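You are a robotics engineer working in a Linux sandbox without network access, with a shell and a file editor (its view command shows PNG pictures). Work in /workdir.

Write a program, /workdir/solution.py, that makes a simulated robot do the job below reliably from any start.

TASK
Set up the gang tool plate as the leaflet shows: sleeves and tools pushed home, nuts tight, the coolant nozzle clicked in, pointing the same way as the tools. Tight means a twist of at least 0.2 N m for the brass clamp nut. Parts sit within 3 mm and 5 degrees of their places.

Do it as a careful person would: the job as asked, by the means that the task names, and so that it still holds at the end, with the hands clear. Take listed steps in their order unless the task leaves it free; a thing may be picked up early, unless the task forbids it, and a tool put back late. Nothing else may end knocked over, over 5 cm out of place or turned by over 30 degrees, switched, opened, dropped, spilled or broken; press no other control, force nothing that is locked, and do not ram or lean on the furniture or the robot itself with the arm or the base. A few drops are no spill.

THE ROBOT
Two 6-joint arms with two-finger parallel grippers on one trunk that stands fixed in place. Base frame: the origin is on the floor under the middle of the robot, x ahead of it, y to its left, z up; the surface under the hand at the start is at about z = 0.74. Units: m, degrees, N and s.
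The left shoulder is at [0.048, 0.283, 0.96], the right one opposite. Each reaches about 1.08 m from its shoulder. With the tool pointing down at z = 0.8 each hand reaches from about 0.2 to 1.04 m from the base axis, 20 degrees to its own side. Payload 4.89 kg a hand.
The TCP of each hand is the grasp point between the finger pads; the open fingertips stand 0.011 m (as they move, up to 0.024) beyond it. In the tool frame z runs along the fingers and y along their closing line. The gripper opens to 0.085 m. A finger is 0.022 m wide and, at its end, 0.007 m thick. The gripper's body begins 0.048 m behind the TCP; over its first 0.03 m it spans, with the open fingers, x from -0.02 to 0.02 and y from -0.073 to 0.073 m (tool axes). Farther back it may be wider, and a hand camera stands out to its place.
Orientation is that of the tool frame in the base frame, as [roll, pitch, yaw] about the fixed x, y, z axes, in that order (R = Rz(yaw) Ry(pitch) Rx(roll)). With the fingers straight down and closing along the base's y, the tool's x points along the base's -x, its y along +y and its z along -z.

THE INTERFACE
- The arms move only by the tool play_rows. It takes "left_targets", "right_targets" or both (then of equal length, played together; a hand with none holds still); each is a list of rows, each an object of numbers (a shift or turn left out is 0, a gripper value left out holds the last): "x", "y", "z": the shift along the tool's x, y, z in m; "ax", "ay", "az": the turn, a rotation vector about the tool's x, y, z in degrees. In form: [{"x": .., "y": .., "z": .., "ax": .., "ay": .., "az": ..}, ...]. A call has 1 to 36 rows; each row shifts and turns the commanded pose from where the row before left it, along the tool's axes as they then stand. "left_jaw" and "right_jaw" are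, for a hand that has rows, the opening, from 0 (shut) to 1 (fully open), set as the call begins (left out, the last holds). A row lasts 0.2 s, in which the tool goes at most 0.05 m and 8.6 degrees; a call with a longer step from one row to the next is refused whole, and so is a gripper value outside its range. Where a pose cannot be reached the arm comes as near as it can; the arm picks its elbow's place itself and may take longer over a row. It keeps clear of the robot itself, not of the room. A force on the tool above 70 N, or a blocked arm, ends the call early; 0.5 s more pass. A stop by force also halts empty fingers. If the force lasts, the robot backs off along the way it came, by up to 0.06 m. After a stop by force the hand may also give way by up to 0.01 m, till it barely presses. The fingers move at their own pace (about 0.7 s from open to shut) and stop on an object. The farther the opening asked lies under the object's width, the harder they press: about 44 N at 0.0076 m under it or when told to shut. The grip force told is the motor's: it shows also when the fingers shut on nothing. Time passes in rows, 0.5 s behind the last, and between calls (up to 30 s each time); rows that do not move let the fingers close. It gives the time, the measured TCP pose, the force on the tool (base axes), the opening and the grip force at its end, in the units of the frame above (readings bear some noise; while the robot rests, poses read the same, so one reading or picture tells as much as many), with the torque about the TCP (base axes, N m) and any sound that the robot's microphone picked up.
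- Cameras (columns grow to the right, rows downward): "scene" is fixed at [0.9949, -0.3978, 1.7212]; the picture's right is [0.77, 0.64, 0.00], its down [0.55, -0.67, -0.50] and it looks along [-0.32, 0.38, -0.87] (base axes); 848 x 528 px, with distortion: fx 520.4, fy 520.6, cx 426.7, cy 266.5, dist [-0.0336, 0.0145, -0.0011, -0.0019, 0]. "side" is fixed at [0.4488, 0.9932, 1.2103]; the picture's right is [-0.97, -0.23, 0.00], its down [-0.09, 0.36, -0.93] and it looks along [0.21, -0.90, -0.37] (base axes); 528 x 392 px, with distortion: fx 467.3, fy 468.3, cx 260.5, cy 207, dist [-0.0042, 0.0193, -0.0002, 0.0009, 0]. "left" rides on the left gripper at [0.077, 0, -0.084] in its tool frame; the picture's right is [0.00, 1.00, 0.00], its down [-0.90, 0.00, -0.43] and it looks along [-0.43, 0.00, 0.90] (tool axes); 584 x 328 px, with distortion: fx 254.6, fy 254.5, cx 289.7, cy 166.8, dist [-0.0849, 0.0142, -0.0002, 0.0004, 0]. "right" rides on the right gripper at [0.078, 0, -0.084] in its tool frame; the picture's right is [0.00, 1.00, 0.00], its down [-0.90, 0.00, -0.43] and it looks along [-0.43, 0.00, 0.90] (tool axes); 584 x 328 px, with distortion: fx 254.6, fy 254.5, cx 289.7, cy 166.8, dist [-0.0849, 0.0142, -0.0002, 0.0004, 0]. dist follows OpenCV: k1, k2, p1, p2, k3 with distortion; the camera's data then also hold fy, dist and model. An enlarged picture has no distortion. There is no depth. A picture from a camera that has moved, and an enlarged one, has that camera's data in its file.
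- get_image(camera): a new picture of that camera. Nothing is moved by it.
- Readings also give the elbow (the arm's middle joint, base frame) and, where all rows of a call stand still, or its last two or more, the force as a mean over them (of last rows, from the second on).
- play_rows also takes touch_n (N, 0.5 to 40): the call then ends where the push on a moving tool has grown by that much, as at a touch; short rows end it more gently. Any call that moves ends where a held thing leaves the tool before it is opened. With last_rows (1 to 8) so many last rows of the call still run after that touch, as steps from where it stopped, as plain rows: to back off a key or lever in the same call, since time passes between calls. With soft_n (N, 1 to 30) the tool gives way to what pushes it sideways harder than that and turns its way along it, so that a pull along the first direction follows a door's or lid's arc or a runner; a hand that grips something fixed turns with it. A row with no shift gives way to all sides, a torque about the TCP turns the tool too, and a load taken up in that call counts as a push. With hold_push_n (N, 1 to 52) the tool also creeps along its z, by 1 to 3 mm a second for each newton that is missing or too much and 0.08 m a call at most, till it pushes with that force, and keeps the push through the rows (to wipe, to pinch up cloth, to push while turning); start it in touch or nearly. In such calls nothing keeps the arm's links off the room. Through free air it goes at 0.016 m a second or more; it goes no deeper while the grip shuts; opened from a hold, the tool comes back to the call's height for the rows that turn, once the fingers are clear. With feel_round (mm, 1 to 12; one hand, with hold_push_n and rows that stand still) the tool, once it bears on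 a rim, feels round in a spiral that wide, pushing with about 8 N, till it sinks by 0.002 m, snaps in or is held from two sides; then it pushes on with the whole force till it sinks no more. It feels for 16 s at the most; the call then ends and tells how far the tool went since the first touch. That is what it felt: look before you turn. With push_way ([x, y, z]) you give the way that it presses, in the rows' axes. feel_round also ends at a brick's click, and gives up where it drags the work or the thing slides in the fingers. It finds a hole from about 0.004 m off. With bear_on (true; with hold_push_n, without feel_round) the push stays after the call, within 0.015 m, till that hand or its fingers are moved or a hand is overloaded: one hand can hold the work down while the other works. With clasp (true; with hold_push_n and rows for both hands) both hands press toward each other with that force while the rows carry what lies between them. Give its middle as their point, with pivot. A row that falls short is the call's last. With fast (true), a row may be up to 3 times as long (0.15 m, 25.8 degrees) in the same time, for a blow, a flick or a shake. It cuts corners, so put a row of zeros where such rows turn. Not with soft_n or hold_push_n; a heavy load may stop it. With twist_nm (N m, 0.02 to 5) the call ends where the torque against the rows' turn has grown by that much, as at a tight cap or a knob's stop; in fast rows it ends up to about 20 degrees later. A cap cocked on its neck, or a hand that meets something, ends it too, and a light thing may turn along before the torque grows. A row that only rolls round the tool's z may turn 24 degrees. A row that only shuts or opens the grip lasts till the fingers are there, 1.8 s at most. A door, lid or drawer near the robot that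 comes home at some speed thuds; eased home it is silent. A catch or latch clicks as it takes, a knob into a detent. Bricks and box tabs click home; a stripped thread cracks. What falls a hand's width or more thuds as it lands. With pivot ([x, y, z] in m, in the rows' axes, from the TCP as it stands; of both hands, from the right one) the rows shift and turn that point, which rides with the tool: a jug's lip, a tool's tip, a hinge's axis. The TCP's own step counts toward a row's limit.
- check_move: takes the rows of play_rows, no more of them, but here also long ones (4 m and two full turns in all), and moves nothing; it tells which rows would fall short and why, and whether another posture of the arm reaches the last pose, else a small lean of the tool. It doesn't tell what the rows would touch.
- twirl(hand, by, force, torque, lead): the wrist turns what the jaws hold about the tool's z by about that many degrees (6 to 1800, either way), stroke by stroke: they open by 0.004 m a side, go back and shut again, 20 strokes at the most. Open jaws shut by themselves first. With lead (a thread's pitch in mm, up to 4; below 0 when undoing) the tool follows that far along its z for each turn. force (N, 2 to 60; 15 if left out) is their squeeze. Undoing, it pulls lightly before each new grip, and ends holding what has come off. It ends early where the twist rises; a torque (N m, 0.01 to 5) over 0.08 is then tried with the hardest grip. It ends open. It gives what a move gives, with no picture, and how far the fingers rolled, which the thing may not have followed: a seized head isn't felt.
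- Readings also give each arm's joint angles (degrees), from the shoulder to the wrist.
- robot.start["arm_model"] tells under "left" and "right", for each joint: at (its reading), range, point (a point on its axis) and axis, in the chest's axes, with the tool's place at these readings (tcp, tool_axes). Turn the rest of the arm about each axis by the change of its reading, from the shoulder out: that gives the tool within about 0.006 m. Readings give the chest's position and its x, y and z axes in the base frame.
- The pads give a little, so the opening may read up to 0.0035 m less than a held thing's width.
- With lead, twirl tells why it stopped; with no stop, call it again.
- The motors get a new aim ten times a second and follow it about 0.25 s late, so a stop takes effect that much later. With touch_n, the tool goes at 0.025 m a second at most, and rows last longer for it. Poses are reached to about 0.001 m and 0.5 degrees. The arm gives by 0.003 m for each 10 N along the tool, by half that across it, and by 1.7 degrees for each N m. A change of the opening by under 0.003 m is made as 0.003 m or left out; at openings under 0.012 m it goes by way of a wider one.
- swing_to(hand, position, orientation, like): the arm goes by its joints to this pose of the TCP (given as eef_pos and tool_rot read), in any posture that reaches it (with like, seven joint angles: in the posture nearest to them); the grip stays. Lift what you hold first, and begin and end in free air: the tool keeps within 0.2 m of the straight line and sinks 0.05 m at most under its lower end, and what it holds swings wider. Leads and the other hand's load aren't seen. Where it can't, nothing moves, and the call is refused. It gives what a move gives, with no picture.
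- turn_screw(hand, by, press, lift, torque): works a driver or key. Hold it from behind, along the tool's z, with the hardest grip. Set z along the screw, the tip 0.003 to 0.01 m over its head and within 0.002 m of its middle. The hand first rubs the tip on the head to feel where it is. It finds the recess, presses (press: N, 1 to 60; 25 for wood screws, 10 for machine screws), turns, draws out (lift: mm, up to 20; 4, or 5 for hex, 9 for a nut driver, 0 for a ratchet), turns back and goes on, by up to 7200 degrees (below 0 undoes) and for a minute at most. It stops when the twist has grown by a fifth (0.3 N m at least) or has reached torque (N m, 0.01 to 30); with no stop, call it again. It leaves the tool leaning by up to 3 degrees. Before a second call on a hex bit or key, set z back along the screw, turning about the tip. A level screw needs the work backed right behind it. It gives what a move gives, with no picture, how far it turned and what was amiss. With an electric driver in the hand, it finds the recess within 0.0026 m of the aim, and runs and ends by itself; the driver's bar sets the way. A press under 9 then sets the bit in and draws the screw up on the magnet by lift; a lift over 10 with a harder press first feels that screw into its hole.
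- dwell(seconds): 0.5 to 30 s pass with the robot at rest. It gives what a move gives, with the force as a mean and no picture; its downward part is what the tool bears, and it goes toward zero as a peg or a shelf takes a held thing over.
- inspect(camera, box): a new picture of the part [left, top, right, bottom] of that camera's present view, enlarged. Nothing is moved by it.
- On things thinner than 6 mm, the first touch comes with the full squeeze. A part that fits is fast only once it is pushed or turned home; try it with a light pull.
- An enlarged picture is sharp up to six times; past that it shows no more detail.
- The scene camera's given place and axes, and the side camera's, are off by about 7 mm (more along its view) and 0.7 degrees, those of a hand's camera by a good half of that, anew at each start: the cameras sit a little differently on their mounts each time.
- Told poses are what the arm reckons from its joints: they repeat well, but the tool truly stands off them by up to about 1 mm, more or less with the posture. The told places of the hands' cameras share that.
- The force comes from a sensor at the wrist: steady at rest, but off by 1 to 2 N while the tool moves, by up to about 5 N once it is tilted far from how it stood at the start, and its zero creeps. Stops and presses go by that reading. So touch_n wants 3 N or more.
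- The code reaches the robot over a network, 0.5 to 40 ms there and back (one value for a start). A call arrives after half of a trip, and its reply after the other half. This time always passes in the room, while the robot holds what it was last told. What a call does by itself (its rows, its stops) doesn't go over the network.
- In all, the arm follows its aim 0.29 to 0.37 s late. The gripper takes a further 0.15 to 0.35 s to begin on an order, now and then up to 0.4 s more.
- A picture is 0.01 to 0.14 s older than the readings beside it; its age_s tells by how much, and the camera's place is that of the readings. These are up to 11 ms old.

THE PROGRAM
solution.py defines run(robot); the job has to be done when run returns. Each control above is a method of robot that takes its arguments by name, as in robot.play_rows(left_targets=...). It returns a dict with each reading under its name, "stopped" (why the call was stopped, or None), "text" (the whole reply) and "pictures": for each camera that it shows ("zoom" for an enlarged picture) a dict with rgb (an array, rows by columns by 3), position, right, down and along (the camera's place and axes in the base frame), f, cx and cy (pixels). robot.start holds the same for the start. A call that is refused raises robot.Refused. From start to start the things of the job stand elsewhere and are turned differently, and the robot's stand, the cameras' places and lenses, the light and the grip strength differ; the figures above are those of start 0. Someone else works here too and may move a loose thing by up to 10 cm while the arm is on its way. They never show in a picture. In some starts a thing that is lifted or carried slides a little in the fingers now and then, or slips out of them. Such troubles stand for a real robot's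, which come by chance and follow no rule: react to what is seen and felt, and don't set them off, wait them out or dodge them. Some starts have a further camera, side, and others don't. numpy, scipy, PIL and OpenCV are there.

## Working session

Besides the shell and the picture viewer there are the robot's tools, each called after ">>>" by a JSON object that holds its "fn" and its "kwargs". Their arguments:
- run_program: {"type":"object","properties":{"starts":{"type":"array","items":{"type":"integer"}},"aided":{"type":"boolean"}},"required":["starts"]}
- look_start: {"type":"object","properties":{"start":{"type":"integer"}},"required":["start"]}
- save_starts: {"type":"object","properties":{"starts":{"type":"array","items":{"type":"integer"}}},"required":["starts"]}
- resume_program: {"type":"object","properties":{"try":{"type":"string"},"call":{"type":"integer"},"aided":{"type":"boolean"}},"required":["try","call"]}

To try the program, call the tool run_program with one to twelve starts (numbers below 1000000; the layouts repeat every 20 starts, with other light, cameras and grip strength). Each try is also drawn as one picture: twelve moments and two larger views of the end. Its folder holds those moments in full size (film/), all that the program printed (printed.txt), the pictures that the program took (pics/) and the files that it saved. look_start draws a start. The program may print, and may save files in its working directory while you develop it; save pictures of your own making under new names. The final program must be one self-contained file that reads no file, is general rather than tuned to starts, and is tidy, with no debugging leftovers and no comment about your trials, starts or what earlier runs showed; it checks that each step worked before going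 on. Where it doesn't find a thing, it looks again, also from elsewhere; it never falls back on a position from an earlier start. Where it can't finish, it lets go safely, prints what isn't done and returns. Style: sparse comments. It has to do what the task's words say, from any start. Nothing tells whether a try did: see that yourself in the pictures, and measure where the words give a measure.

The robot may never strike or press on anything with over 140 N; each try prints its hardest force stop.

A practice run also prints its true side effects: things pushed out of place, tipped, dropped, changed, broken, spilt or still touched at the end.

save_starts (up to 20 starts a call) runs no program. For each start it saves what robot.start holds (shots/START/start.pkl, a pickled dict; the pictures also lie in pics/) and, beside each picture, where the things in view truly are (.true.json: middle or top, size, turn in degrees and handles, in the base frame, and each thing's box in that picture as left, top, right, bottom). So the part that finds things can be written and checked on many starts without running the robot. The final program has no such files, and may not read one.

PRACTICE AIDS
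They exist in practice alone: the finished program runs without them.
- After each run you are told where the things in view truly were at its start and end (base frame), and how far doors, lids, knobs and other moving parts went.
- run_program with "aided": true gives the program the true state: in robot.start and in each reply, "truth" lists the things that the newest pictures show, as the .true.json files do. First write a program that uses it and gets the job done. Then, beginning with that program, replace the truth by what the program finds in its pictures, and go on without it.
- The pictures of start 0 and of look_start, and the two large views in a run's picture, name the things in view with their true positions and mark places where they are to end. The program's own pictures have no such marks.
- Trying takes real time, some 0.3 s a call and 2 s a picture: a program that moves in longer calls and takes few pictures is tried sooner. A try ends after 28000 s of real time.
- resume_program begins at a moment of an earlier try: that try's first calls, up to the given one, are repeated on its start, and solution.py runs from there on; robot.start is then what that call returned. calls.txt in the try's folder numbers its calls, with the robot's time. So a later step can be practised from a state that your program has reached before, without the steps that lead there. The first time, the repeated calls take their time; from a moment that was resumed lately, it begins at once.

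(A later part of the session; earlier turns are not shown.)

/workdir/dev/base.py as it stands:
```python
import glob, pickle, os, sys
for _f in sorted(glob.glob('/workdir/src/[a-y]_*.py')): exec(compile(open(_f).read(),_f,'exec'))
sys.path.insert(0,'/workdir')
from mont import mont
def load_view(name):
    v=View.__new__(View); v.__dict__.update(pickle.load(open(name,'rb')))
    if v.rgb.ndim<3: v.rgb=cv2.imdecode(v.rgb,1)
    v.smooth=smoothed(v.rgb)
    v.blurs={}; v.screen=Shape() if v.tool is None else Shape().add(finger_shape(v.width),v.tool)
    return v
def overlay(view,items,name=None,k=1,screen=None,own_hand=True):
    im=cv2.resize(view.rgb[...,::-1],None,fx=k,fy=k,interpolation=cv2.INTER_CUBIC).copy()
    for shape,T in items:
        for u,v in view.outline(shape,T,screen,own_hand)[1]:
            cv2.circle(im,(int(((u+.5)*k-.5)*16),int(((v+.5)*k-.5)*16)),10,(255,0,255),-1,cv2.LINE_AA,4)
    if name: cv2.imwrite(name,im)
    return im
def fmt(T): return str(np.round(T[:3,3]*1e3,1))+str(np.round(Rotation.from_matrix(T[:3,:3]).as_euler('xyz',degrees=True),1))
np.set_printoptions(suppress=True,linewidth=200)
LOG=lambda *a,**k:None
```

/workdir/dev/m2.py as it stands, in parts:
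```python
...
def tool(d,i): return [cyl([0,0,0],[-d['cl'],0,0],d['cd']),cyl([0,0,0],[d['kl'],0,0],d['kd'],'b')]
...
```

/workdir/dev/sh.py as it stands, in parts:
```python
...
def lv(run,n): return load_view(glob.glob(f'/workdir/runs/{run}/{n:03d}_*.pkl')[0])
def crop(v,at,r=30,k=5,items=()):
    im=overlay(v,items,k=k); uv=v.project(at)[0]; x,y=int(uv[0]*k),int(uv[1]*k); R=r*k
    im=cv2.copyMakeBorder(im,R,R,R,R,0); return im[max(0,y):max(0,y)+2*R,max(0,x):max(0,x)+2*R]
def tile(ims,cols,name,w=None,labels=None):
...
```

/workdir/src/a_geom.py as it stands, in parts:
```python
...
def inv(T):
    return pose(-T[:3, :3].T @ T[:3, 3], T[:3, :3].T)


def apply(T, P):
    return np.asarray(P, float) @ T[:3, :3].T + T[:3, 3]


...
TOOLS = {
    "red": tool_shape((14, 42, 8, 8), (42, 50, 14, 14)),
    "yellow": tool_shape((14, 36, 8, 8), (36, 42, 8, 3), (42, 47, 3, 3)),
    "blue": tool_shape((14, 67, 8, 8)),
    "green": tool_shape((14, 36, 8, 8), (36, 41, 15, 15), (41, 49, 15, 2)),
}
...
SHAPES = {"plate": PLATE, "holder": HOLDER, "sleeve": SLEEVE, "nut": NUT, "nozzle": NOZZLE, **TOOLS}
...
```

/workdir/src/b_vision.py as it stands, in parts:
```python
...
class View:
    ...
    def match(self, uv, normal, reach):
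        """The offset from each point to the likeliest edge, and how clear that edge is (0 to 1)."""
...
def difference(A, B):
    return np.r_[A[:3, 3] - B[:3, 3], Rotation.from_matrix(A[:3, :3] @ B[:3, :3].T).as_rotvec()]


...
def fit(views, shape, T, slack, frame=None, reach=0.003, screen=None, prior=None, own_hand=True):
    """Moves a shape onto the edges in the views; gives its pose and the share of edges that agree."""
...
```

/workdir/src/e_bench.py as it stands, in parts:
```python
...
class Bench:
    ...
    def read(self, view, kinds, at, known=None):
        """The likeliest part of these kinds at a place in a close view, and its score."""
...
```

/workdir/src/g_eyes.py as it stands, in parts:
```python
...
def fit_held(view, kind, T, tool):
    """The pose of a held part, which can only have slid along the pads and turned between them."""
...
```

```bash
cd /workdir && for s in 0 33; do echo == $s; grep -E "nozzle|survey" runs/018_start$s/log.txt | cut -c1-170 | sed 's/^[0-9,]\{8,\}//' ; done; echo == 23;  sed -n '/survey/,$p' runs/018_start23/log.txt | cut -c1-130 | sed "s/('nozzle', 0)//" | head -70
```

```text
== 0
001 c20 t24 identify ['nozzle', 'blue'] [0.611 0.402 0.755] nozzle[627.8 341.1 749.9][-90.4   7.1  19. ]0.74 0.598
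017 c49 t47 identify ['nozzle', 'blue'] [ 0.626 -0.379  0.755] blue[ 626.2 -383.   770. ][179.8  90.  179. ]C 0.674
 c60 t58 survey {} [758.2  12.4 740. ][ 0.   0.  70.2] [896.1 129.4 740. ][0.  0.  0.2] [ 960.9 -801.   740. ][ 0.  -0.   0
    c60 t58 trouble ('nozzle', 0) there is no way to get at a nozzle
032 c62 t69 measure ('nozzle', 0) 0.0058 0 [0. 0. 0.][-0.   0.  12.7]
    c62 t69 trouble ('nozzle', 0) there is no way to get at a nozzle
 c90 t109 survey {} [758.   12.1 740. ][ 0.   0.  70.3] [896.  135.1 740. ][-0.  -0.   0.3] [ 958.7 -799.4  740. ][0.  0.  
046 c92 t118 measure ('nozzle', 0) 0.00682 0 [ 0.  -0.   7.6][ 0.   0.  -0.5]
    c92 t118 trouble ('nozzle', 0) there is no way to get at a nozzle
048 c96 t133 measure ('nozzle', 0) 0.0164 0 [-0.   0.   2.4][ -0.   -0.  -24.1]
    c96 t133 trouble ('nozzle', 0) there is no way to get at a nozzle
== 33
003 c24 t25 identify ['nozzle', 'blue'] [0.997 0.438 0.755] nozzle[990.8 380.5 749.6][ 88.8   5.8 163.7]0.74 0.898
014 c41 t37 identify ['nozzle', 'blue'] [ 0.691 -0.288  0.755] blue[ 695.8 -272.6  770. ][179.6  90.  177.6]C 0.785
 c59 t58 survey {} [788.  -24.6 740. ][  0.    0.  177.4] [1006.6  105.9  740. ][-0.   0.  -1.2] [ 964.2 -705.5  740. ][ 0.
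    c59 t58 trouble ('nozzle', 0) there is no way to get at a nozzle
031 c61 t67 measure ('nozzle', 0) 0.124 0 [-0.  -0.  -0.1][ 0.  -0.  11.1]
    c61 t67 trouble ('nozzle', 0) there is no way to get at a nozzle
 c89 t104 survey {} [787.8 -24.6 740. ][  0.    0.  177.5] [1006.2  105.7  740. ][-0.   0.  -1.1] [ 964.5 -712.3  740. ][ 0
045 c91 t111 measure ('nozzle', 0) 0.114 0 [ 0.  -0.  -0.2][ 0.  -0.  11.6]
    c91 t111 trouble ('nozzle', 0) there is no way to get at a nozzle
047 c95 t119 measure ('nozzle', 0) 0.0988 0 [ 0.  -0.  -0.5][ 0.   0.  10.8]
    c95 t119 trouble ('nozzle', 0) there is no way to get at a nozzle
== 23
018,019,020,021,022,023,024,025,026,027,028,029 c59 t56 survey {} [832.  150.7 740. ][  0.   0. -96.] [976.9 -52.8 740. ][ 0.   0.
    c59 t56 detour  nozzle left [634.3 321.8 750. ][90.  8. -0.]
030 c62 t68 identify ['nozzle'] [0.705 0.197 0.747] nozzle[707.4 132.4 749. ][ 90.1   7.6 175.9]0.74 0.939
031 c66 t72 near nozzle 0.878 [-0.2  0.2 -0.1][ 0.3 -0.  -0. ]
    c70 t76 reach_in 0.00037 None
    c71 t78 closed nozzle 0.0196 [-0.1 -0.  -0.6][-0.   0.2  0. ]
032 c74 t85 held nozzle 0.862 [-0.3 -0.1 -0.3][-0.  -0.1  0.1]
    c79 t95 moved  a part has been laid somewhere else
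    c79 t95 pick  right 1.48
033 c82 t104 identify ['nozzle'] [0.641 0.258 0.749] nozzle[635.5 323.2 749.6][90.3  8.2  1. ]0.74 0.765
034 c86 t107 near nozzle 0.915 [ 0.2  0.  -0.9][ 0.3  0.  -0.8]
    c90 t112 reach_in 0.000166 None
    c91 t114 closed nozzle 0.0196 [-1.1  0.   0.6][ 0.  -0.1  0. ]
035 c95 t126 held nozzle 0.869 [-0.4 -0.1  1.9][-0.3  7.1 -0.4]
036 c95 t126 plate 0.954 [0.1 0.  0. ][ 0.   0.  -0.3]
    c100 t136 poke  [ 0.299 -1.041  0.   ] 3.28 True [ 1.   3.  -4.1]
    c105 t145 poke  [ 0.465 -0.986  0.   ] 3.14 True [0.7 2.2 0.6]
    c110 t153 poke  [-0.308 -0.368  0.   ] 0.64 True [0.4 1.9 0.5]
    c115 t161 poke  [ 0.818 -0.545  0.   ] 1.14 True [1.1 2.4 0.7]
    c120 t169 poke  [ 0.278 -1.11   0.   ] 2.54 True [ 3.4  3.8 -2.2]
    c125 t177 poke  [ 0.805 -0.675  0.   ] 1.16 True [1.4 2.7 0.4]
    c130 t185 poke  [0.639 0.71  0.   ] 0.578 True [1.  1.9 1.2]
    c135 t193 poke  [0.672 0.412 0.   ] 0.478 True [0.6 2.1 0.7]
037 c138 t196 held nozzle 0.852 [-0. -0.  0.][-0.1  0.   0.1]
038 c138 t196 plate 0.919 [-0.3  0.2  0. ][0.  0.  0.1]
    c142 t205 poke  [-0.288 -0.182  0.   ] 1.04 True [0.2 2.2 0.9]
    c145 t211 poke  [ 0.338 -0.644  0.   ] 1.26 True [0.9 2.1 0.8]
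    c150 t219 poke  [0.478 0.457 0.   ] 0.587 True [0.5 1.6 0.5]
    c155 t227 poke  [ 0.025 -0.854  0.   ] 2.84 True [0.2 2.1 0.6]
    c160 t236 poke  [-0.004 -1.159  0.   ] 2.64 True [0.4 2.2 0.6]
    c164 t243 poke  [-0.251 -1.086  0.   ] 2.84 True [0.1 2.5 0.4]
    c169 t251 poke  [ 0.047 -1.053  0.   ] 2.64 True [-0.4  2.3  0.6]
    c174 t259 poke  [-1.108  0.027  0.   ] 0.635 True [0.6 2.2 0.8]
039 c177 t262 held nozzle 0.889 [-0.1  0.  -0.1][-0. -0.  0.]
040 c177 t262 plate 0.929 [-0.   0.1  0. ][ 0.  0. -0.]
    c181 t272 poke  [-0.21  -0.289  0.   ] 1.04 True [1.1 2.1 0. ]
    c186 t280 poke  [0.514 0.591 0.   ] 0.556 True [0.6 2.2 0.7]
    c191 t288 poke  [-0.15 -0.69  0.  ] 2.36 True [-0.2  2.7  0.6]
    c196 t296 poke  [-0.663  0.663  0.   ] 0.256 True [0.  2.2 0.9]
    c201 t303 poke  [ 0.149 -0.924  0.   ] 2.12 True [ 1.1  2.1 -2.1]
    c202 t305 poke  [-0.048 -0.835  0.   ] 2.8 False [-1.   1.9  5.7]
    c207 t314 poke  [ 0.447 -0.859  0.   ] 3.18 True [ 1.   1.8 -0.2]
    c212 t322 poke  [ 0.112 -0.929  0.   ] 2.72 True [0.6 2.3 0.6]
    c217 t330 poke  [ 0.308 -0.87   0.   ] 2.48 True [1.2 2.8 0.3]
041 c221 t335 held nozzle 0.853 [ 0.  -0.1  0.1][-0.1  0.   0.1]
042 c221 t335 plate 0.909 [ 0.1 -0.3  0. ][ 0.  0. -0.]
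    c225 t344 poke  [ 0.343 -1.168  0.   ] 3.15 True [ 0.5  2.8 -3.9]
    c228 t350 poke  [ 0.166 -1.016  0.   ] 3.07 True [ 1.6  3.3 -3.5]
    c233 t358 poke  [ 0.089 -0.586  0.   ] 1.03 True [0.6 3.1 0.2]
    c238 t366 poke  [0.49  0.968 0.   ] 0.432 True [0.7 2.2 0. ]
    c241 t372 poke  [-0.428 -0.743  0.   ] 0.932 True [0.4 2.6 0.9]
    c246 t379 poke  [0.121 0.324 0.   ] 0.432 True [0.6 1.7 0.7]
    c251 t386 poke  [-0.408 -0.641  0.   ] 1.03 True [0.5 1.6 0.4]
    c254 t392 poke  [-1.112 -0.013  0.   ] 0.532 True [0.7 2.1 0.1]
    c255 t393 trouble  the nozzle doesn't go in
043 c257 t399 held nozzle 0.886 [2.  0.2 1.5][-0.2 -6.9 -0.1]
044 c266 t416 plate 0.774 [-0.9 -0.9  0. ][0.  0.  0.1]
045 c266 t416 measure  0.109 0 [-0.  -0.   9.6][ 0.  -0.  11.4]
    c266 t416 pick  right 1.76
046 c268 t421 identify ['nozzle'] [ 0.682 -0.037  0.749] nozzle[651.4 -95.9 748.5][ 88.8   8.2 148. ]0.74 0.887
047 c272 t424 near nozzle 0.819 [-0.2 -0.3  0.4][ 0.   2.1 -0.1]
    c275 t428 reach_in 0.000781 None
    c276 t429 closed nozzle 0.0196 [ 0.4 -0.   1.6][ 0.   0.4 -0. ]
048 c279 t436 held nozzle 0.672 [ 0.3 -0.1 -0.3][ 0.5 -0.1 -0.4]
049 c279 t436 plate 0.994 [0.7 0.7 0. ][0. 0. 0.]
    c285 t448 poke  [ 0.542 -0.222  0.   ] 2.28 True [ 0.1  2.4 -0.2]
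    c290 t455 poke  [ 0.604 -0.556  0.   ] 1.31 True [ 0.2  1.3 -1. ]
    c295 t463 poke  [ 0.552 -0.219  0.   ] 2.48 True [-1.5  3.4 -1.9]
    c300 t470 poke  [ 0.354 -0.343  0.   ] 1.28 True [-0.3  2.  -0.2]
    c304 t477 poke  [ 0.449 -0.19   0.   ] 1.64 True [-1.4  2.8 -0.8]
```

```bash
cd /workdir && cat > dev/S.sh <<'E'
# S RUN [c0 c1]: compact log, pokes folded
S(){ python - "$@" <<'P'
import sys,re
a,b=(int(sys.argv[2]),int(sys.argv[3])) if len(sys.argv)>2 else (0,1e9); pk=[]
for l in open(f'/workdir/runs/{sys.argv[1]}/log.txt'):
    m=re.match(r'([\d,]*) +c(\d+) t\d+ (\w+) (.*)',l)
    if not m or not a<=int(m[2])<=b: continue
    t=re.sub(r"\('(\w+)', (\d)\)",r'\1\2',m[4]); t=re.sub(r'-0\.(?=[ \]])','0',t); t=re.sub(r'\.(?=[ \]])','',t); t=re.sub(r' +',' ',t).replace('[ ','[').replace(' ]',']')
    if m[3]=='poke':
        x=re.findall(r'-?\d+\.?\d*(?:e-?\d+)?',t.split(' ',1)[1]); pk.append('%.1f,%.1f:%.1f'%(float(x[0]),float(x[1]),float(x[3]))); continue
    if pk: print('  pokes',' '.join(pk)); pk=[]
    if m[3]=='plate' and float(t.split()[0])>.6 and len(sys.argv)<5: continue
    if m[3] in('reach_in',) and len(sys.argv)<5 and abs(float(t.split()[0]))<.002: continue
    print(m[1][:3],'c'+m[2],m[3],t[:120])
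if pk: print('  pokes',' '.join(pk))
P
}
E
. dev/S.sh; S 018_start23 280 400; echo; S 018_start34 60 400; echo; S 018_start21 60 300
```

```text
  pokes 0.5,-0.2:2.3 0.6,-0.6:1.3 0.6,-0.2:2.5 0.4,-0.3:1.3 0.4,-0.2:1.6 0.3,-0.3:2.3 0.5,-0.5:1.2 -0.3,1.0:0.6
050 c320 held nozzle 0.689 [-0.1 0 0.2][0.6 -0.2 -0.3]
  pokes 0.1,-0.1:2.5 0.2,-0.4:3.5 0.2,-0.5:5.6
 c329 push nozzle0 10 [-0.1 -0.3 -1.4][-0.9 0.2 0] [-3.9 1.9 18.2] True
053 c333 measure nozzle0 0.908 0.607 [0.1 -0.1 -0.1][0.1 0 2]
055 c336 measure nozzle0 0.815 0.584 [0 0 0.7][0 -0.1 0]

019 c60 survey {} [587.9 -136.2 740][0 0 -4.4] [905.9 -35.4 740][0 0 -8.8] [854.4 -851.5 740][0 0 -3.1]
 c60 plate_move right [560 -125 740][0 0 25.6] []
 c66 closed plate 0.0699 [0.2 0 -0.4][0 0.4 0]
 c69 carried None [560.2 -125.5 740][0 0 25.7]
 c73 moved nozzle0 the plate has been moved to where there is room
 c73 pick nozzle0 left 1.47
033 c76 identify ['nozzle'] [0.662 0.207 0.75] nozzle[656.9 142.1 749.1][90 7.3 168.9]0.74 0.944
034 c80 near nozzle 0.916 [0 -0.5 -0.9][-0.7 0.1 0.2]
 c86 closed nozzle 0.0195 [-0.4 0 1.9][0 0.1 0]
035 c90 held nozzle 0.942 [1.3 -0.2 -4][0 0.7 0.4]
  pokes 0.0,0.3:-1.2 0.2,-0.7:-1.3 -0.3,-0.0:-1.2 0.6,-0.3:-1.1 1.1,0.6:-1.2 0.2,0.5:-1.2 -0.7,2.2:-0.3 -0.7,2.2:-0.8
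037 c131 held nozzle 0.839 [0.1 0.1 0.1][-0.1 0 0]
  pokes -0.3,-0.6:-0.9 0.6,-0.1:-1.1 -0.1,0.7:-1.0 -0.1,0.1:-0.9 -0.9,0.2:-1.0 -0.8,0.2:-1.0 -0.3,0.2:-1.2 0.4,-1.3:-0.9
039 c172 held nozzle 0.814 [-0.2 0.1 -0.2][0.1 0 -0.1]
  pokes -0.5,-0.2:-1.3 0.2,0.4:-1.3 1.1,-0.1:-1.4 0.1,-0.5:-1.3 0.2,-0.0:-1.6 -1.7,1.1:-1.3 -0.9,2.2:-0.9 -0.1,1.3:-1.3
041 c210 held nozzle 0.912 [-0.1 0 -0.1][-0.1 0 0.1]
  pokes -0.2,0.5:-1.4 0.3,-0.4:-1.2 -0.7,-0.2:-1.4 0.1,0.4:-1.2 1.5,0.9:-1.4 1.3,-0.6:-1.2 0.8,0.5:-1.4 0.6,-1.5:-1.4
 c250 trouble nozzle0 the nozzle doesn't go in
044 c258 measure nozzle0 0.169 0 [0 0 4.7][0 0 12.7]
045 c263 identify ['nozzle', 'blue'] [0.739 0.15 0.755] nozzle[682 126.5 749.9][-90.1 9 -65.7]0.74 0.73
046 c284 survey {} [559 -127.8 740][0 0 25.7] [905.3 -39.3 740][0 0 -8.7] [854.4 -851.5 740][0 0 -3]
 c284 trouble nozzle0 there is no way to get at a nozzle
058 c311 survey {} [558.8 -127.6 740][0 0 25.6] [905.6 -38.6 740][0 0 -8.7] [854 -851 740][0 0 -2.7]
071 c313 measure nozzle0 0.0826 0 [0 0 8.6][0 -0.1 11.3]
 c313 trouble nozzle0 there is no way to get at a nozzle
073 c317 measure nozzle0 0.118 0 [0 0 0][0 0 11.4]
 c317 trouble nozzle0 there is no way to get at a nozzle

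030 c63 identify ['nut', 'yellow'] [0.615 0.256 0.755] nut[618.5 255.4 739.9][0 0 0]0.74 0.845
031 c90 survey {} [785.2 -53.6 740][0 0 -166.8] [970 -22.7 740][0 0 5.7] [1033.5 -751 740][0 0 6.7]
 c90 detour nozzle0 nozzle left [812.4 460.2 750][90 8 30]
045 c93 identify ['nozzle'] [0.885 0.41 0.748] nozzle[821.9 409.3 749.4][90.3 8.1 84.9]0.74 0.916
046 c97 near nozzle 0.84 [0.3 -0.3 0.4][0 0.1 -0.1]
 c104 closed nozzle 0.0195 [0.5 0 -0.1][0 0.1 0]
047 c107 held nozzle 0.838 [-0.2 0 -0.1][0 0.1 0]
 c112 moved nozzle0 a part has been laid somewhere else
 c112 pick nozzle0 left 1.3
048 c114 identify ['nozzle'] [0.85 0.408 0.749] nozzle[812.5 460.4 749.4][90.6 8.3 30.2]0.74 0.929
049 c118 near nozzle 0.921 [-0.2 0.3 -0.9][-0.2 -0.1 -0.1]
 c125 closed nozzle 0.0195 [-0.6 0 1][0 -0.1 0]
050 c128 held nozzle 0.872 [-0.5 -0.3 -0.4][-0.2 0 0.2]
  pokes 0.2,-1.1:0.8 0.1,-1.1:0.4 0.1,0.2:-0.0 1.4,-0.4:-0.2 0.0,-1.0:2.2 -0.0,-0.9:2.7 0.0,-1.0:1.4 0.1,-1.0:2.8 -0.2,-1.2:1.4 -0.1,-1.0:3.1 0.1,-1.1:2.2 -0.2,-1.2:2.6
052 c173 held nozzle 0.917 [-0.1 -0.1 0][-0.1 0 0.1]
  pokes -0.4,-1.2:1.9 -1.1,0.5:-0.0 -0.3,0.5:-0.1 -0.3,-1.0:1.9 -0.4,-1.0:1.9 -0.4,-0.9:2.2 -0.4,-0.8:2.0 -0.3,-1.0:0.7
054 c214 held nozzle 0.9 [0.2 0.1 0.3][0.1 0 -0.1]
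  pokes -0.2,-0.7:1.8 -0.3,-0.6:1.9 -0.2,-0.8:2.6 -0.5,-0.8:2.2 -0.6,-0.5:0.4 -0.3,-0.5:1.9 -0.2,-0.5:1.8 -0.3,-0.6:2.2
056 c256 held nozzle 0.878 [-0.3 0.1 -0.2][-0.1 0 0.1]
  pokes -0.1,-0.7:2.1 -0.2,-0.6:2.0 -0.4,-0.5:1.9 -0.1,-0.6:2.0 -0.1,-0.7:2.0 -0.2,-0.5:1.9 -0.2,-0.5:1.9 -0.3,-0.6:1.9
 c293 trouble nozzle0 the nozzle doesn't go in
058 c295 held nozzle 0.938 [0 0.3 0.3][-0.1 0.2 0]
```

```bash
cd /workdir && cat > /tmp/a.py <<'E'
exec(open('/workdir/dev/sh.py').read())
ims=[]
for r,n in (('018_start34',35),('018_start23',35)):
    v=lv(r,n); k,T0=v.extra['scene']['held'][0]
    ims+= [crop(v,apply(T0,(0,0,.02)),75,3,[(SHAPES[k],T)]) for T in (T0,v.extra['T'])]
tile(ims,4,'v/a.png',w=1500)
E
python /tmp/a.py; . dev/S.sh; S 018_start21 293 900 | grep -v -E "identify|survey" | cut -c1-150;
```

```text
 c293 trouble nozzle0 the nozzle doesn't go in
058 c295 held nozzle 0.938 [0 0.3 0.3][-0.1 0.2 0]
060 c303 measure nozzle0 0.195 0 [0 0 1][0 -0.1 12.1]
 c303 pick nozzle0 left 1.25
062 c309 near nozzle 0.798 [0.1 0 -0.1][0 -1 0.2]
 c314 closed nozzle 0.0195 [-0.4 0 0.8][0 0.2 0]
063 c317 held nozzle 0.933 [0.2 -0.1 0.3][-0.2 0 0.2]
  pokes -0.3,-0.3:2.2 -0.0,-0.1:0.7 -0.2,-0.4:2.3 0.1,0.0:1.9 -0.3,-0.2:0.8 -0.2,-0.2:2.2 0.0,-0.4:0.8 0.0,-0.4:1.6
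065 c361 held nozzle 0.905 [-0.1 -0.1 0][-0.2 0 0.2]
  pokes -0.7,-0.8:2.1 -0.3,-0.9:1.8 -0.5,-0.6:2.2 -0.6,-0.4:1.7 0.4,0.6:0.2 -0.3,-0.5:2.1 -0.3,-0.4:1.6 -0.2,-0.5:2.2
067 c398 held nozzle 0.78 [-0.2 0 -0.1][0 0 0.1]
  pokes -0.4,-0.5:2.0 -0.3,-0.5:2.1 -0.1,-0.3:0.4 -0.1,-0.4:1.6 -0.0,-0.2:2.1 -0.3,-0.3:1.4 -0.1,0.0:1.6 -0.1,-0.2:0.4
069 c435 held nozzle 0.797 [0 -0.1 0.1][0 0.1 0]
  pokes -0.1,-0.2:2.1 -0.1,-0.2:1.4 -0.3,-0.1:1.6 -0.3,-0.2:1.6 -0.2,-0.1:1.9 -0.1,-0.2:1.2 -0.0,-0.1:1.9 -0.3,-0.1:1.9
 c475 trouble nozzle0 the nozzle doesn't go in
071 c478 held nozzle 0.905 [0.1 0.1 0.3][0 0.1 -0.1]
085 c511 measure nozzle0 0.171 0 [0 0 -0.1][0 0 12.7]
 c511 pick nozzle0 right 1.48
087 c517 near nozzle 0.883 [-0.2 -0.2 -0.2][0 0.6 0.3]
 c522 closed nozzle 0.0195 [0.2 0 0.2][0 -0.1 0]
088 c525 held nozzle 0.918 [0.1 -0.3 0.2][-0.2 -0.1 0.1]
  pokes -0.1,-0.4:2.9 -0.3,-0.2:2.8 -0.2,-0.4:1.9 0.6,1.0:0.5 -0.2,-0.1:2.3 -0.0,-0.2:2.0 -0.1,-0.0:1.5 0.1,-0.2:1.7
090 c566 held nozzle 0.882 [-0.3 0 -0.3][0.1 0 0]
  pokes -0.4,0.1:2.0 -0.3,0.2:2.4 -0.2,0.0:1.6 -0.2,0.2:2.0 -0.2,0.1:1.9 -0.3,0.2:1.7 -0.3,0.4:2.3 -0.5,0.5:2.4
092 c607 held nozzle 0.88 [-0.2 0 -0.2][0 0 0]
  pokes -0.4,0.6:0.6 -0.1,-0.7:0.1 -0.4,0.6:0.5 -0.2,0.8:0.7 -0.2,0.6:2.0 -0.2,0.6:1.6 -0.2,0.7:1.5 -0.3,0.8:2.9 -0.3,0.6:2.5
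094 c646 held nozzle 0.886 [0 -0.1 0.1][0 0 0]
  pokes -0.2,0.3:1.9 -0.3,0.4:1.4 -0.0,0.2:1.1 -0.0,0.1:0.9 -0.3,-0.1:1.4 -0.4,0.1:1.9 -0.2,-0.1:1.8 -0.6,0.1:2.4 -0.6,0.1:2.9
 c682 trouble nozzle0 the nozzle doesn't go in
096 c685 held nozzle 0.783 [0 0.1 0.1][0 0.1 0]
098 c693 measure nozzle0 0.186 0 [0.1 0 -0.6][0 0.1 11.9]
 c693 pick nozzle0 right 1.16
100 c699 near nozzle 0.79 [-0.1 0.1 0][0 -0.9 -0.2]
 c703 closed nozzle 0.0195 [-0.2 0 0.4][0 0 0]
101 c706 held nozzle 0.899 [0 -0.1 0.1][-0.1 0 0.1]
  pokes 0.3,0.3:2.6 0.3,0.1:2.3 0.3,0.1:2.5 0.1,0.2:1.9 0.2,0.2:0.4 0.3,-0.1:0.8 1.3,-0.6:0.2 0.2,0.1:2.2
103 c747 held nozzle 0.897 [0.1 -0.1 0.2][-0.1 0 0.1]
  pokes 0.0,-0.3:2.1 -0.2,-0.1:0.8 0.1,-0.4:0.9 -0.2,-0.1:1.9 -0.2,-0.2:2.6 -0.1,-0.2:1.9 -0.1,-0.1:1.3 -0.2,-0.0:1.9
105 c788 held nozzle 0.897 [-0.1 -0.1 0][0 0 0]
  pokes -0.3,0.1:1.9 -0.1,0.0:2.1 -0.2,-0.1:0.3 -0.2,0.2:2.5 -0.1,0.2:2.6 -0.2,0.0:2.4 1.3,0.1:0.3 -0.2,-0.1:2.3
107 c826 held nozzle 0.91 [0 0 0.1][0 0 0]
  pokes -0.3,-0.0:2.0 -0.1,-0.3:0.8 1.1,0.0:0.4 -0.1,-0.1:2.3 -0.1,0.2:2.4 -0.1,-0.0:1.1 0.0,-0.1:2.6 -0.2,0.2:2.6
 c864 trouble nozzle0 the nozzle doesn't go in
109 c866 held nozzle 0.952 [-0.1 0.3 0][0 0.1 0]
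```

View /workdir/v/a.png

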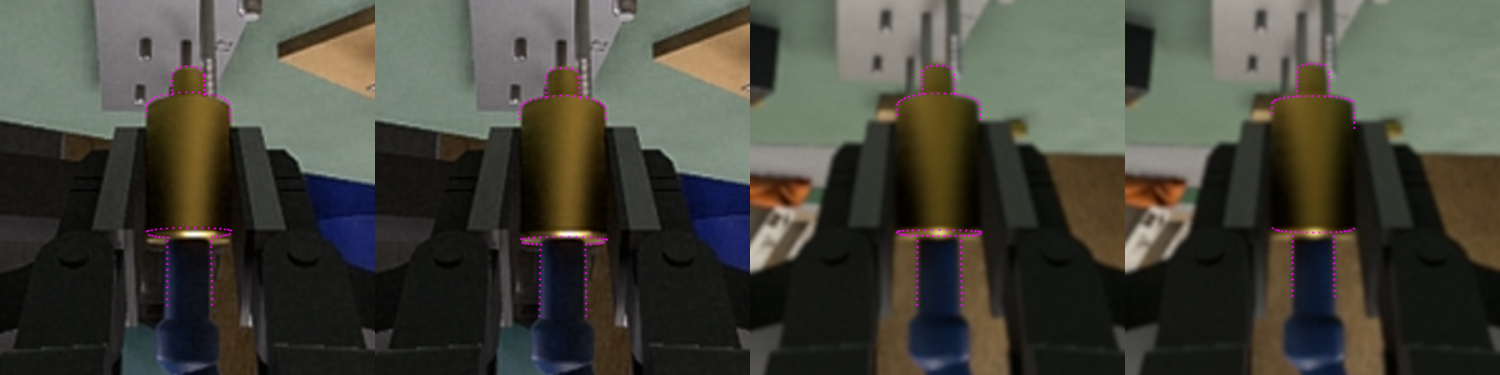

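```bash
cd /workdir && cat > dev/held.py <<'E'
exec(open('/workdir/dev/sh.py').read())
import re
def cands(view,kind,T,tool):
    shape, frame = SHAPES[kind], tool[:3, :3]
    if kind != "holder": frame = np.stack([T[:3, 2], tool[:3, 1], np.cross(T[:3, 2], tool[:3, 1])], 1)
    roll = 3 if kind == "nozzle" else 0.05
    return fit([view], shape, T, (0.7, 0.2, 0.3, roll, 0.4, 0.3), frame, 0.0015)
D=collections.defaultdict(list)
for f in sorted(glob.glob(f'/workdir/runs/{sys.argv[1]}*/*_held.pkl')):
    v=load_view(f); k,T=v.extra['scene']['held'][0]; st=cands(v,k,T,v.tool); d=difference(inv(v.tool)@st[0],inv(v.tool)@T)
    D[k if k not in TOOLS else 'tool'].append([st[1],*d[:3]*1e3,np.degrees(d[4])])
    if st[1]<0.8:
        T2,s=fit_held(v,k,T,v.tool); d2=difference(inv(v.tool)@T2,inv(v.tool)@T)
        if s!=st[1] or s<.55: print(f[14:-9],k,'steady %.2f'%st[1],(d[:3]*1e3).round(1),'-> %.2f'%s,(d2[:3]*1e3).round(1),np.degrees(d2[4]).round(1))
for k,v in D.items():
    v=np.array(v); print(k,len(v),'score',np.percentile(v[:,0],[5,25,50,90]).round(2),'mean',v[:,1:].mean(0).round(2),'sd',v[:,1:].std(0).round(2))
E
python dev/held.py '01[678]'
```

```text
016_start17/072 sleeve steady 0.54 [-0.  -0.2 -0.1] -> 0.54 [-0.  -0.2 -0.1] -0.1
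016_start3/087 sleeve steady 0.39 [-0.1 -0.2  0. ] -> 0.87 [-0.7 -0.3  1.2] -7.7
016_start3/112 sleeve steady 0.27 [-0.4 -0.1 -0.1] -> 0.91 [-0.6  0.1  3.3] -20.5
016_start3/121 sleeve steady 0.43 [ 0.3 -0.   0. ] -> 0.87 [ 1.2 -0.1 -1.1] -5.3
016_start7/060 holder steady 0.21 [0.3 0.1 0.1] -> 0.96 [-0.8 -0.1  3.9] 0.5
016_start7/072 sleeve steady 0.45 [ 0.5 -0.2 -0. ] -> 0.87 [-0.4 -0.2  3.5] -10.3
017_start20/087 sleeve steady 0.53 [0.4 0.1 0.2] -> 0.53 [0.4 0.1 0.2] -0.0
017_start20/128 red steady 0.15 [-0.3  0.  -0.1] -> 0.57 [-0.1 -0.1  2.9] 35.9
017_start20/159 red steady 0.39 [0.2 0.2 0. ] -> 0.84 [ 1.6  0.4 -4.4] -26.8
017_start20/161 red steady 0.71 [-0.1  0.1  0. ] -> 0.79 [-0.6  0.   1.7] 7.8
017_start20/166 red steady 0.61 [-0.7  0.  -0.1] -> 0.85 [ 0.  0. -3.] 11.0
017_start20/168 red steady 0.57 [-0.1 -0.1  0. ] -> 0.83 [-1.4 -0.  -0.1] 7.5
017_start20/170 red steady 0.33 [-0.4 -0.  -0. ] -> 0.80 [-1.1  0.1 -1.8] 9.0
017_start20/190 red steady 0.42 [-0.6 -0.1  0. ] -> 0.80 [-0.7 -0.2 -2.9] 12.6
017_start20/194 red steady 0.36 [-0.1  0.  -0. ] -> 0.68 [-3.5  0.3  1.5] 8.1
017_start20/196 red steady 0.55 [-0.  -0.  -0.1] -> 0.55 [-0.  -0.  -0.1] -0.2
017_start20/201 red steady 0.55 [-0.8 -0.1 -0. ] -> 0.74 [-0.8 -0.1 -1.7] 7.9
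017_start20/203 red steady 0.40 [-0.4 -0.1  0. ] -> 0.79 [-2.   0.1 -0.8] 8.4
017_start20/205 red steady 0.49 [ 0.4  0.1 -0. ] -> 0.79 [ 0.6  0.3 -1.6] 6.1
017_start20/207 red steady 0.49 [ 0.1 -0.1  0. ] -> 0.68 [ 2.6  0.2 -5.1] 8.0
017_start22/043 holder steady 0.26 [ 0.1 -0.   0.1] -> 0.67 [-0.1 -0.1  5.8] 2.4
017_start22/112 sleeve steady 0.21 [-0.2  0.1 -0. ] -> 0.78 [ 0.  -0.1 -1.2] -36.6
017_start22/145 sleeve steady 0.12 [0.3 0.  0. ] -> 0.74 [ 0.9 -0.1 -3.8] -24.8
017_start22/152 sleeve steady 0.31 [-0.6  0.1  0. ] -> 0.83 [-0.1 -0.2 -4.2] -29.0
017_start22/159 sleeve steady 0.28 [0.  0.1 0. ] -> 0.79 [ 0.6  0.2 -1.4] -15.8
017_start22/192 sleeve steady 0.11 [ 0.1 -0.   0. ] -> 0.72 [ 1.5 -0.  -4.4] -26.0
017_start24/095 holder steady 0.69 [-0.5 -0.1  0. ] -> 0.84 [-0.  -0.  -0.3] 1.1
017_start24/110 sleeve steady 0.33 [ 0.3 -0.   0.1] -> 0.85 [ 1.  -0.1  2.1] 0.3
017_start24/114 sleeve steady 0.47 [ 0.3 -0.   0. ] -> 0.87 [-1.  -0.2 -0.2] -6.9
017_start24/118 sleeve steady 0.49 [ 0.6 -0.3  0.2] -> 0.87 [-0.9 -0.4  0.4] -6.4
017_start32/119 sleeve steady 0.27 [ 0.2  0.2 -0. ] -> 0.78 [-0.3 -0.  -0.9] -23.4
017_start32/127 sleeve steady 0.36 [ 0.2 -0.   0. ] -> 0.78 [-0.3 -0.2 -0.1] -24.0
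017_start32/135 sleeve steady 0.28 [-0.3 -0.1 -0. ] -> 0.81 [-0.7 -0.2 -4.3] 21.7
017_start32/174 sleeve steady 0.34 [-0.2 -0.  -0. ] -> 0.83 [-0.8  0.2 -0.9] -15.7
017_start32/176 sleeve steady 0.39 [-0.   0.2 -0.1] -> 0.83 [ 1.3 -0.1 -2.8] -5.8
017_start37/129 yellow steady 0.53 [-0.3  0.   0. ] -> 0.53 [-0.3  0.   0. ] 0.0
018_start23/035 nozzle steady 0.72 [-0.2 -0.  -0.2] -> 0.87 [-0.4 -0.1  1.9] 7.1
018_start23/043 nozzle steady 0.50 [0.1 0.2 0. ] -> 0.89 [2.  0.2 1.5] -6.9
018_start26/047 nozzle steady 0.76 [-0.1 -0.1 -0.2] -> 0.88 [-1.9 -0.3  4.1] 3.5
holder 115 score [0.73 0.84 0.9  0.97] mean [-0.04 -0.05  0.01 -0.02] sd [0.25 0.17 0.19 0.19]
sleeve 136 score [0.3  0.81 0.84 0.88] mean [ 0.04 -0.02 -0.01 -0.01] sd [0.29 0.18 0.13 0.2 ]
tool 83 score [0.41 0.59 0.65 0.78] mean [-0.06 -0.03  0.01 -0.03] sd [0.29 0.18 0.07 0.06]
nut 71 score [0.76 0.83 0.87 0.93] mean [-0.03  0.01  0.    0.01] sd [0.09 0.11 0.31 0.06]
nozzle 53 score [0.7  0.8  0.85 0.92] mean [-0.05 -0.02 -0.    0.  ] sd [0.17 0.13 0.18 0.05]
```

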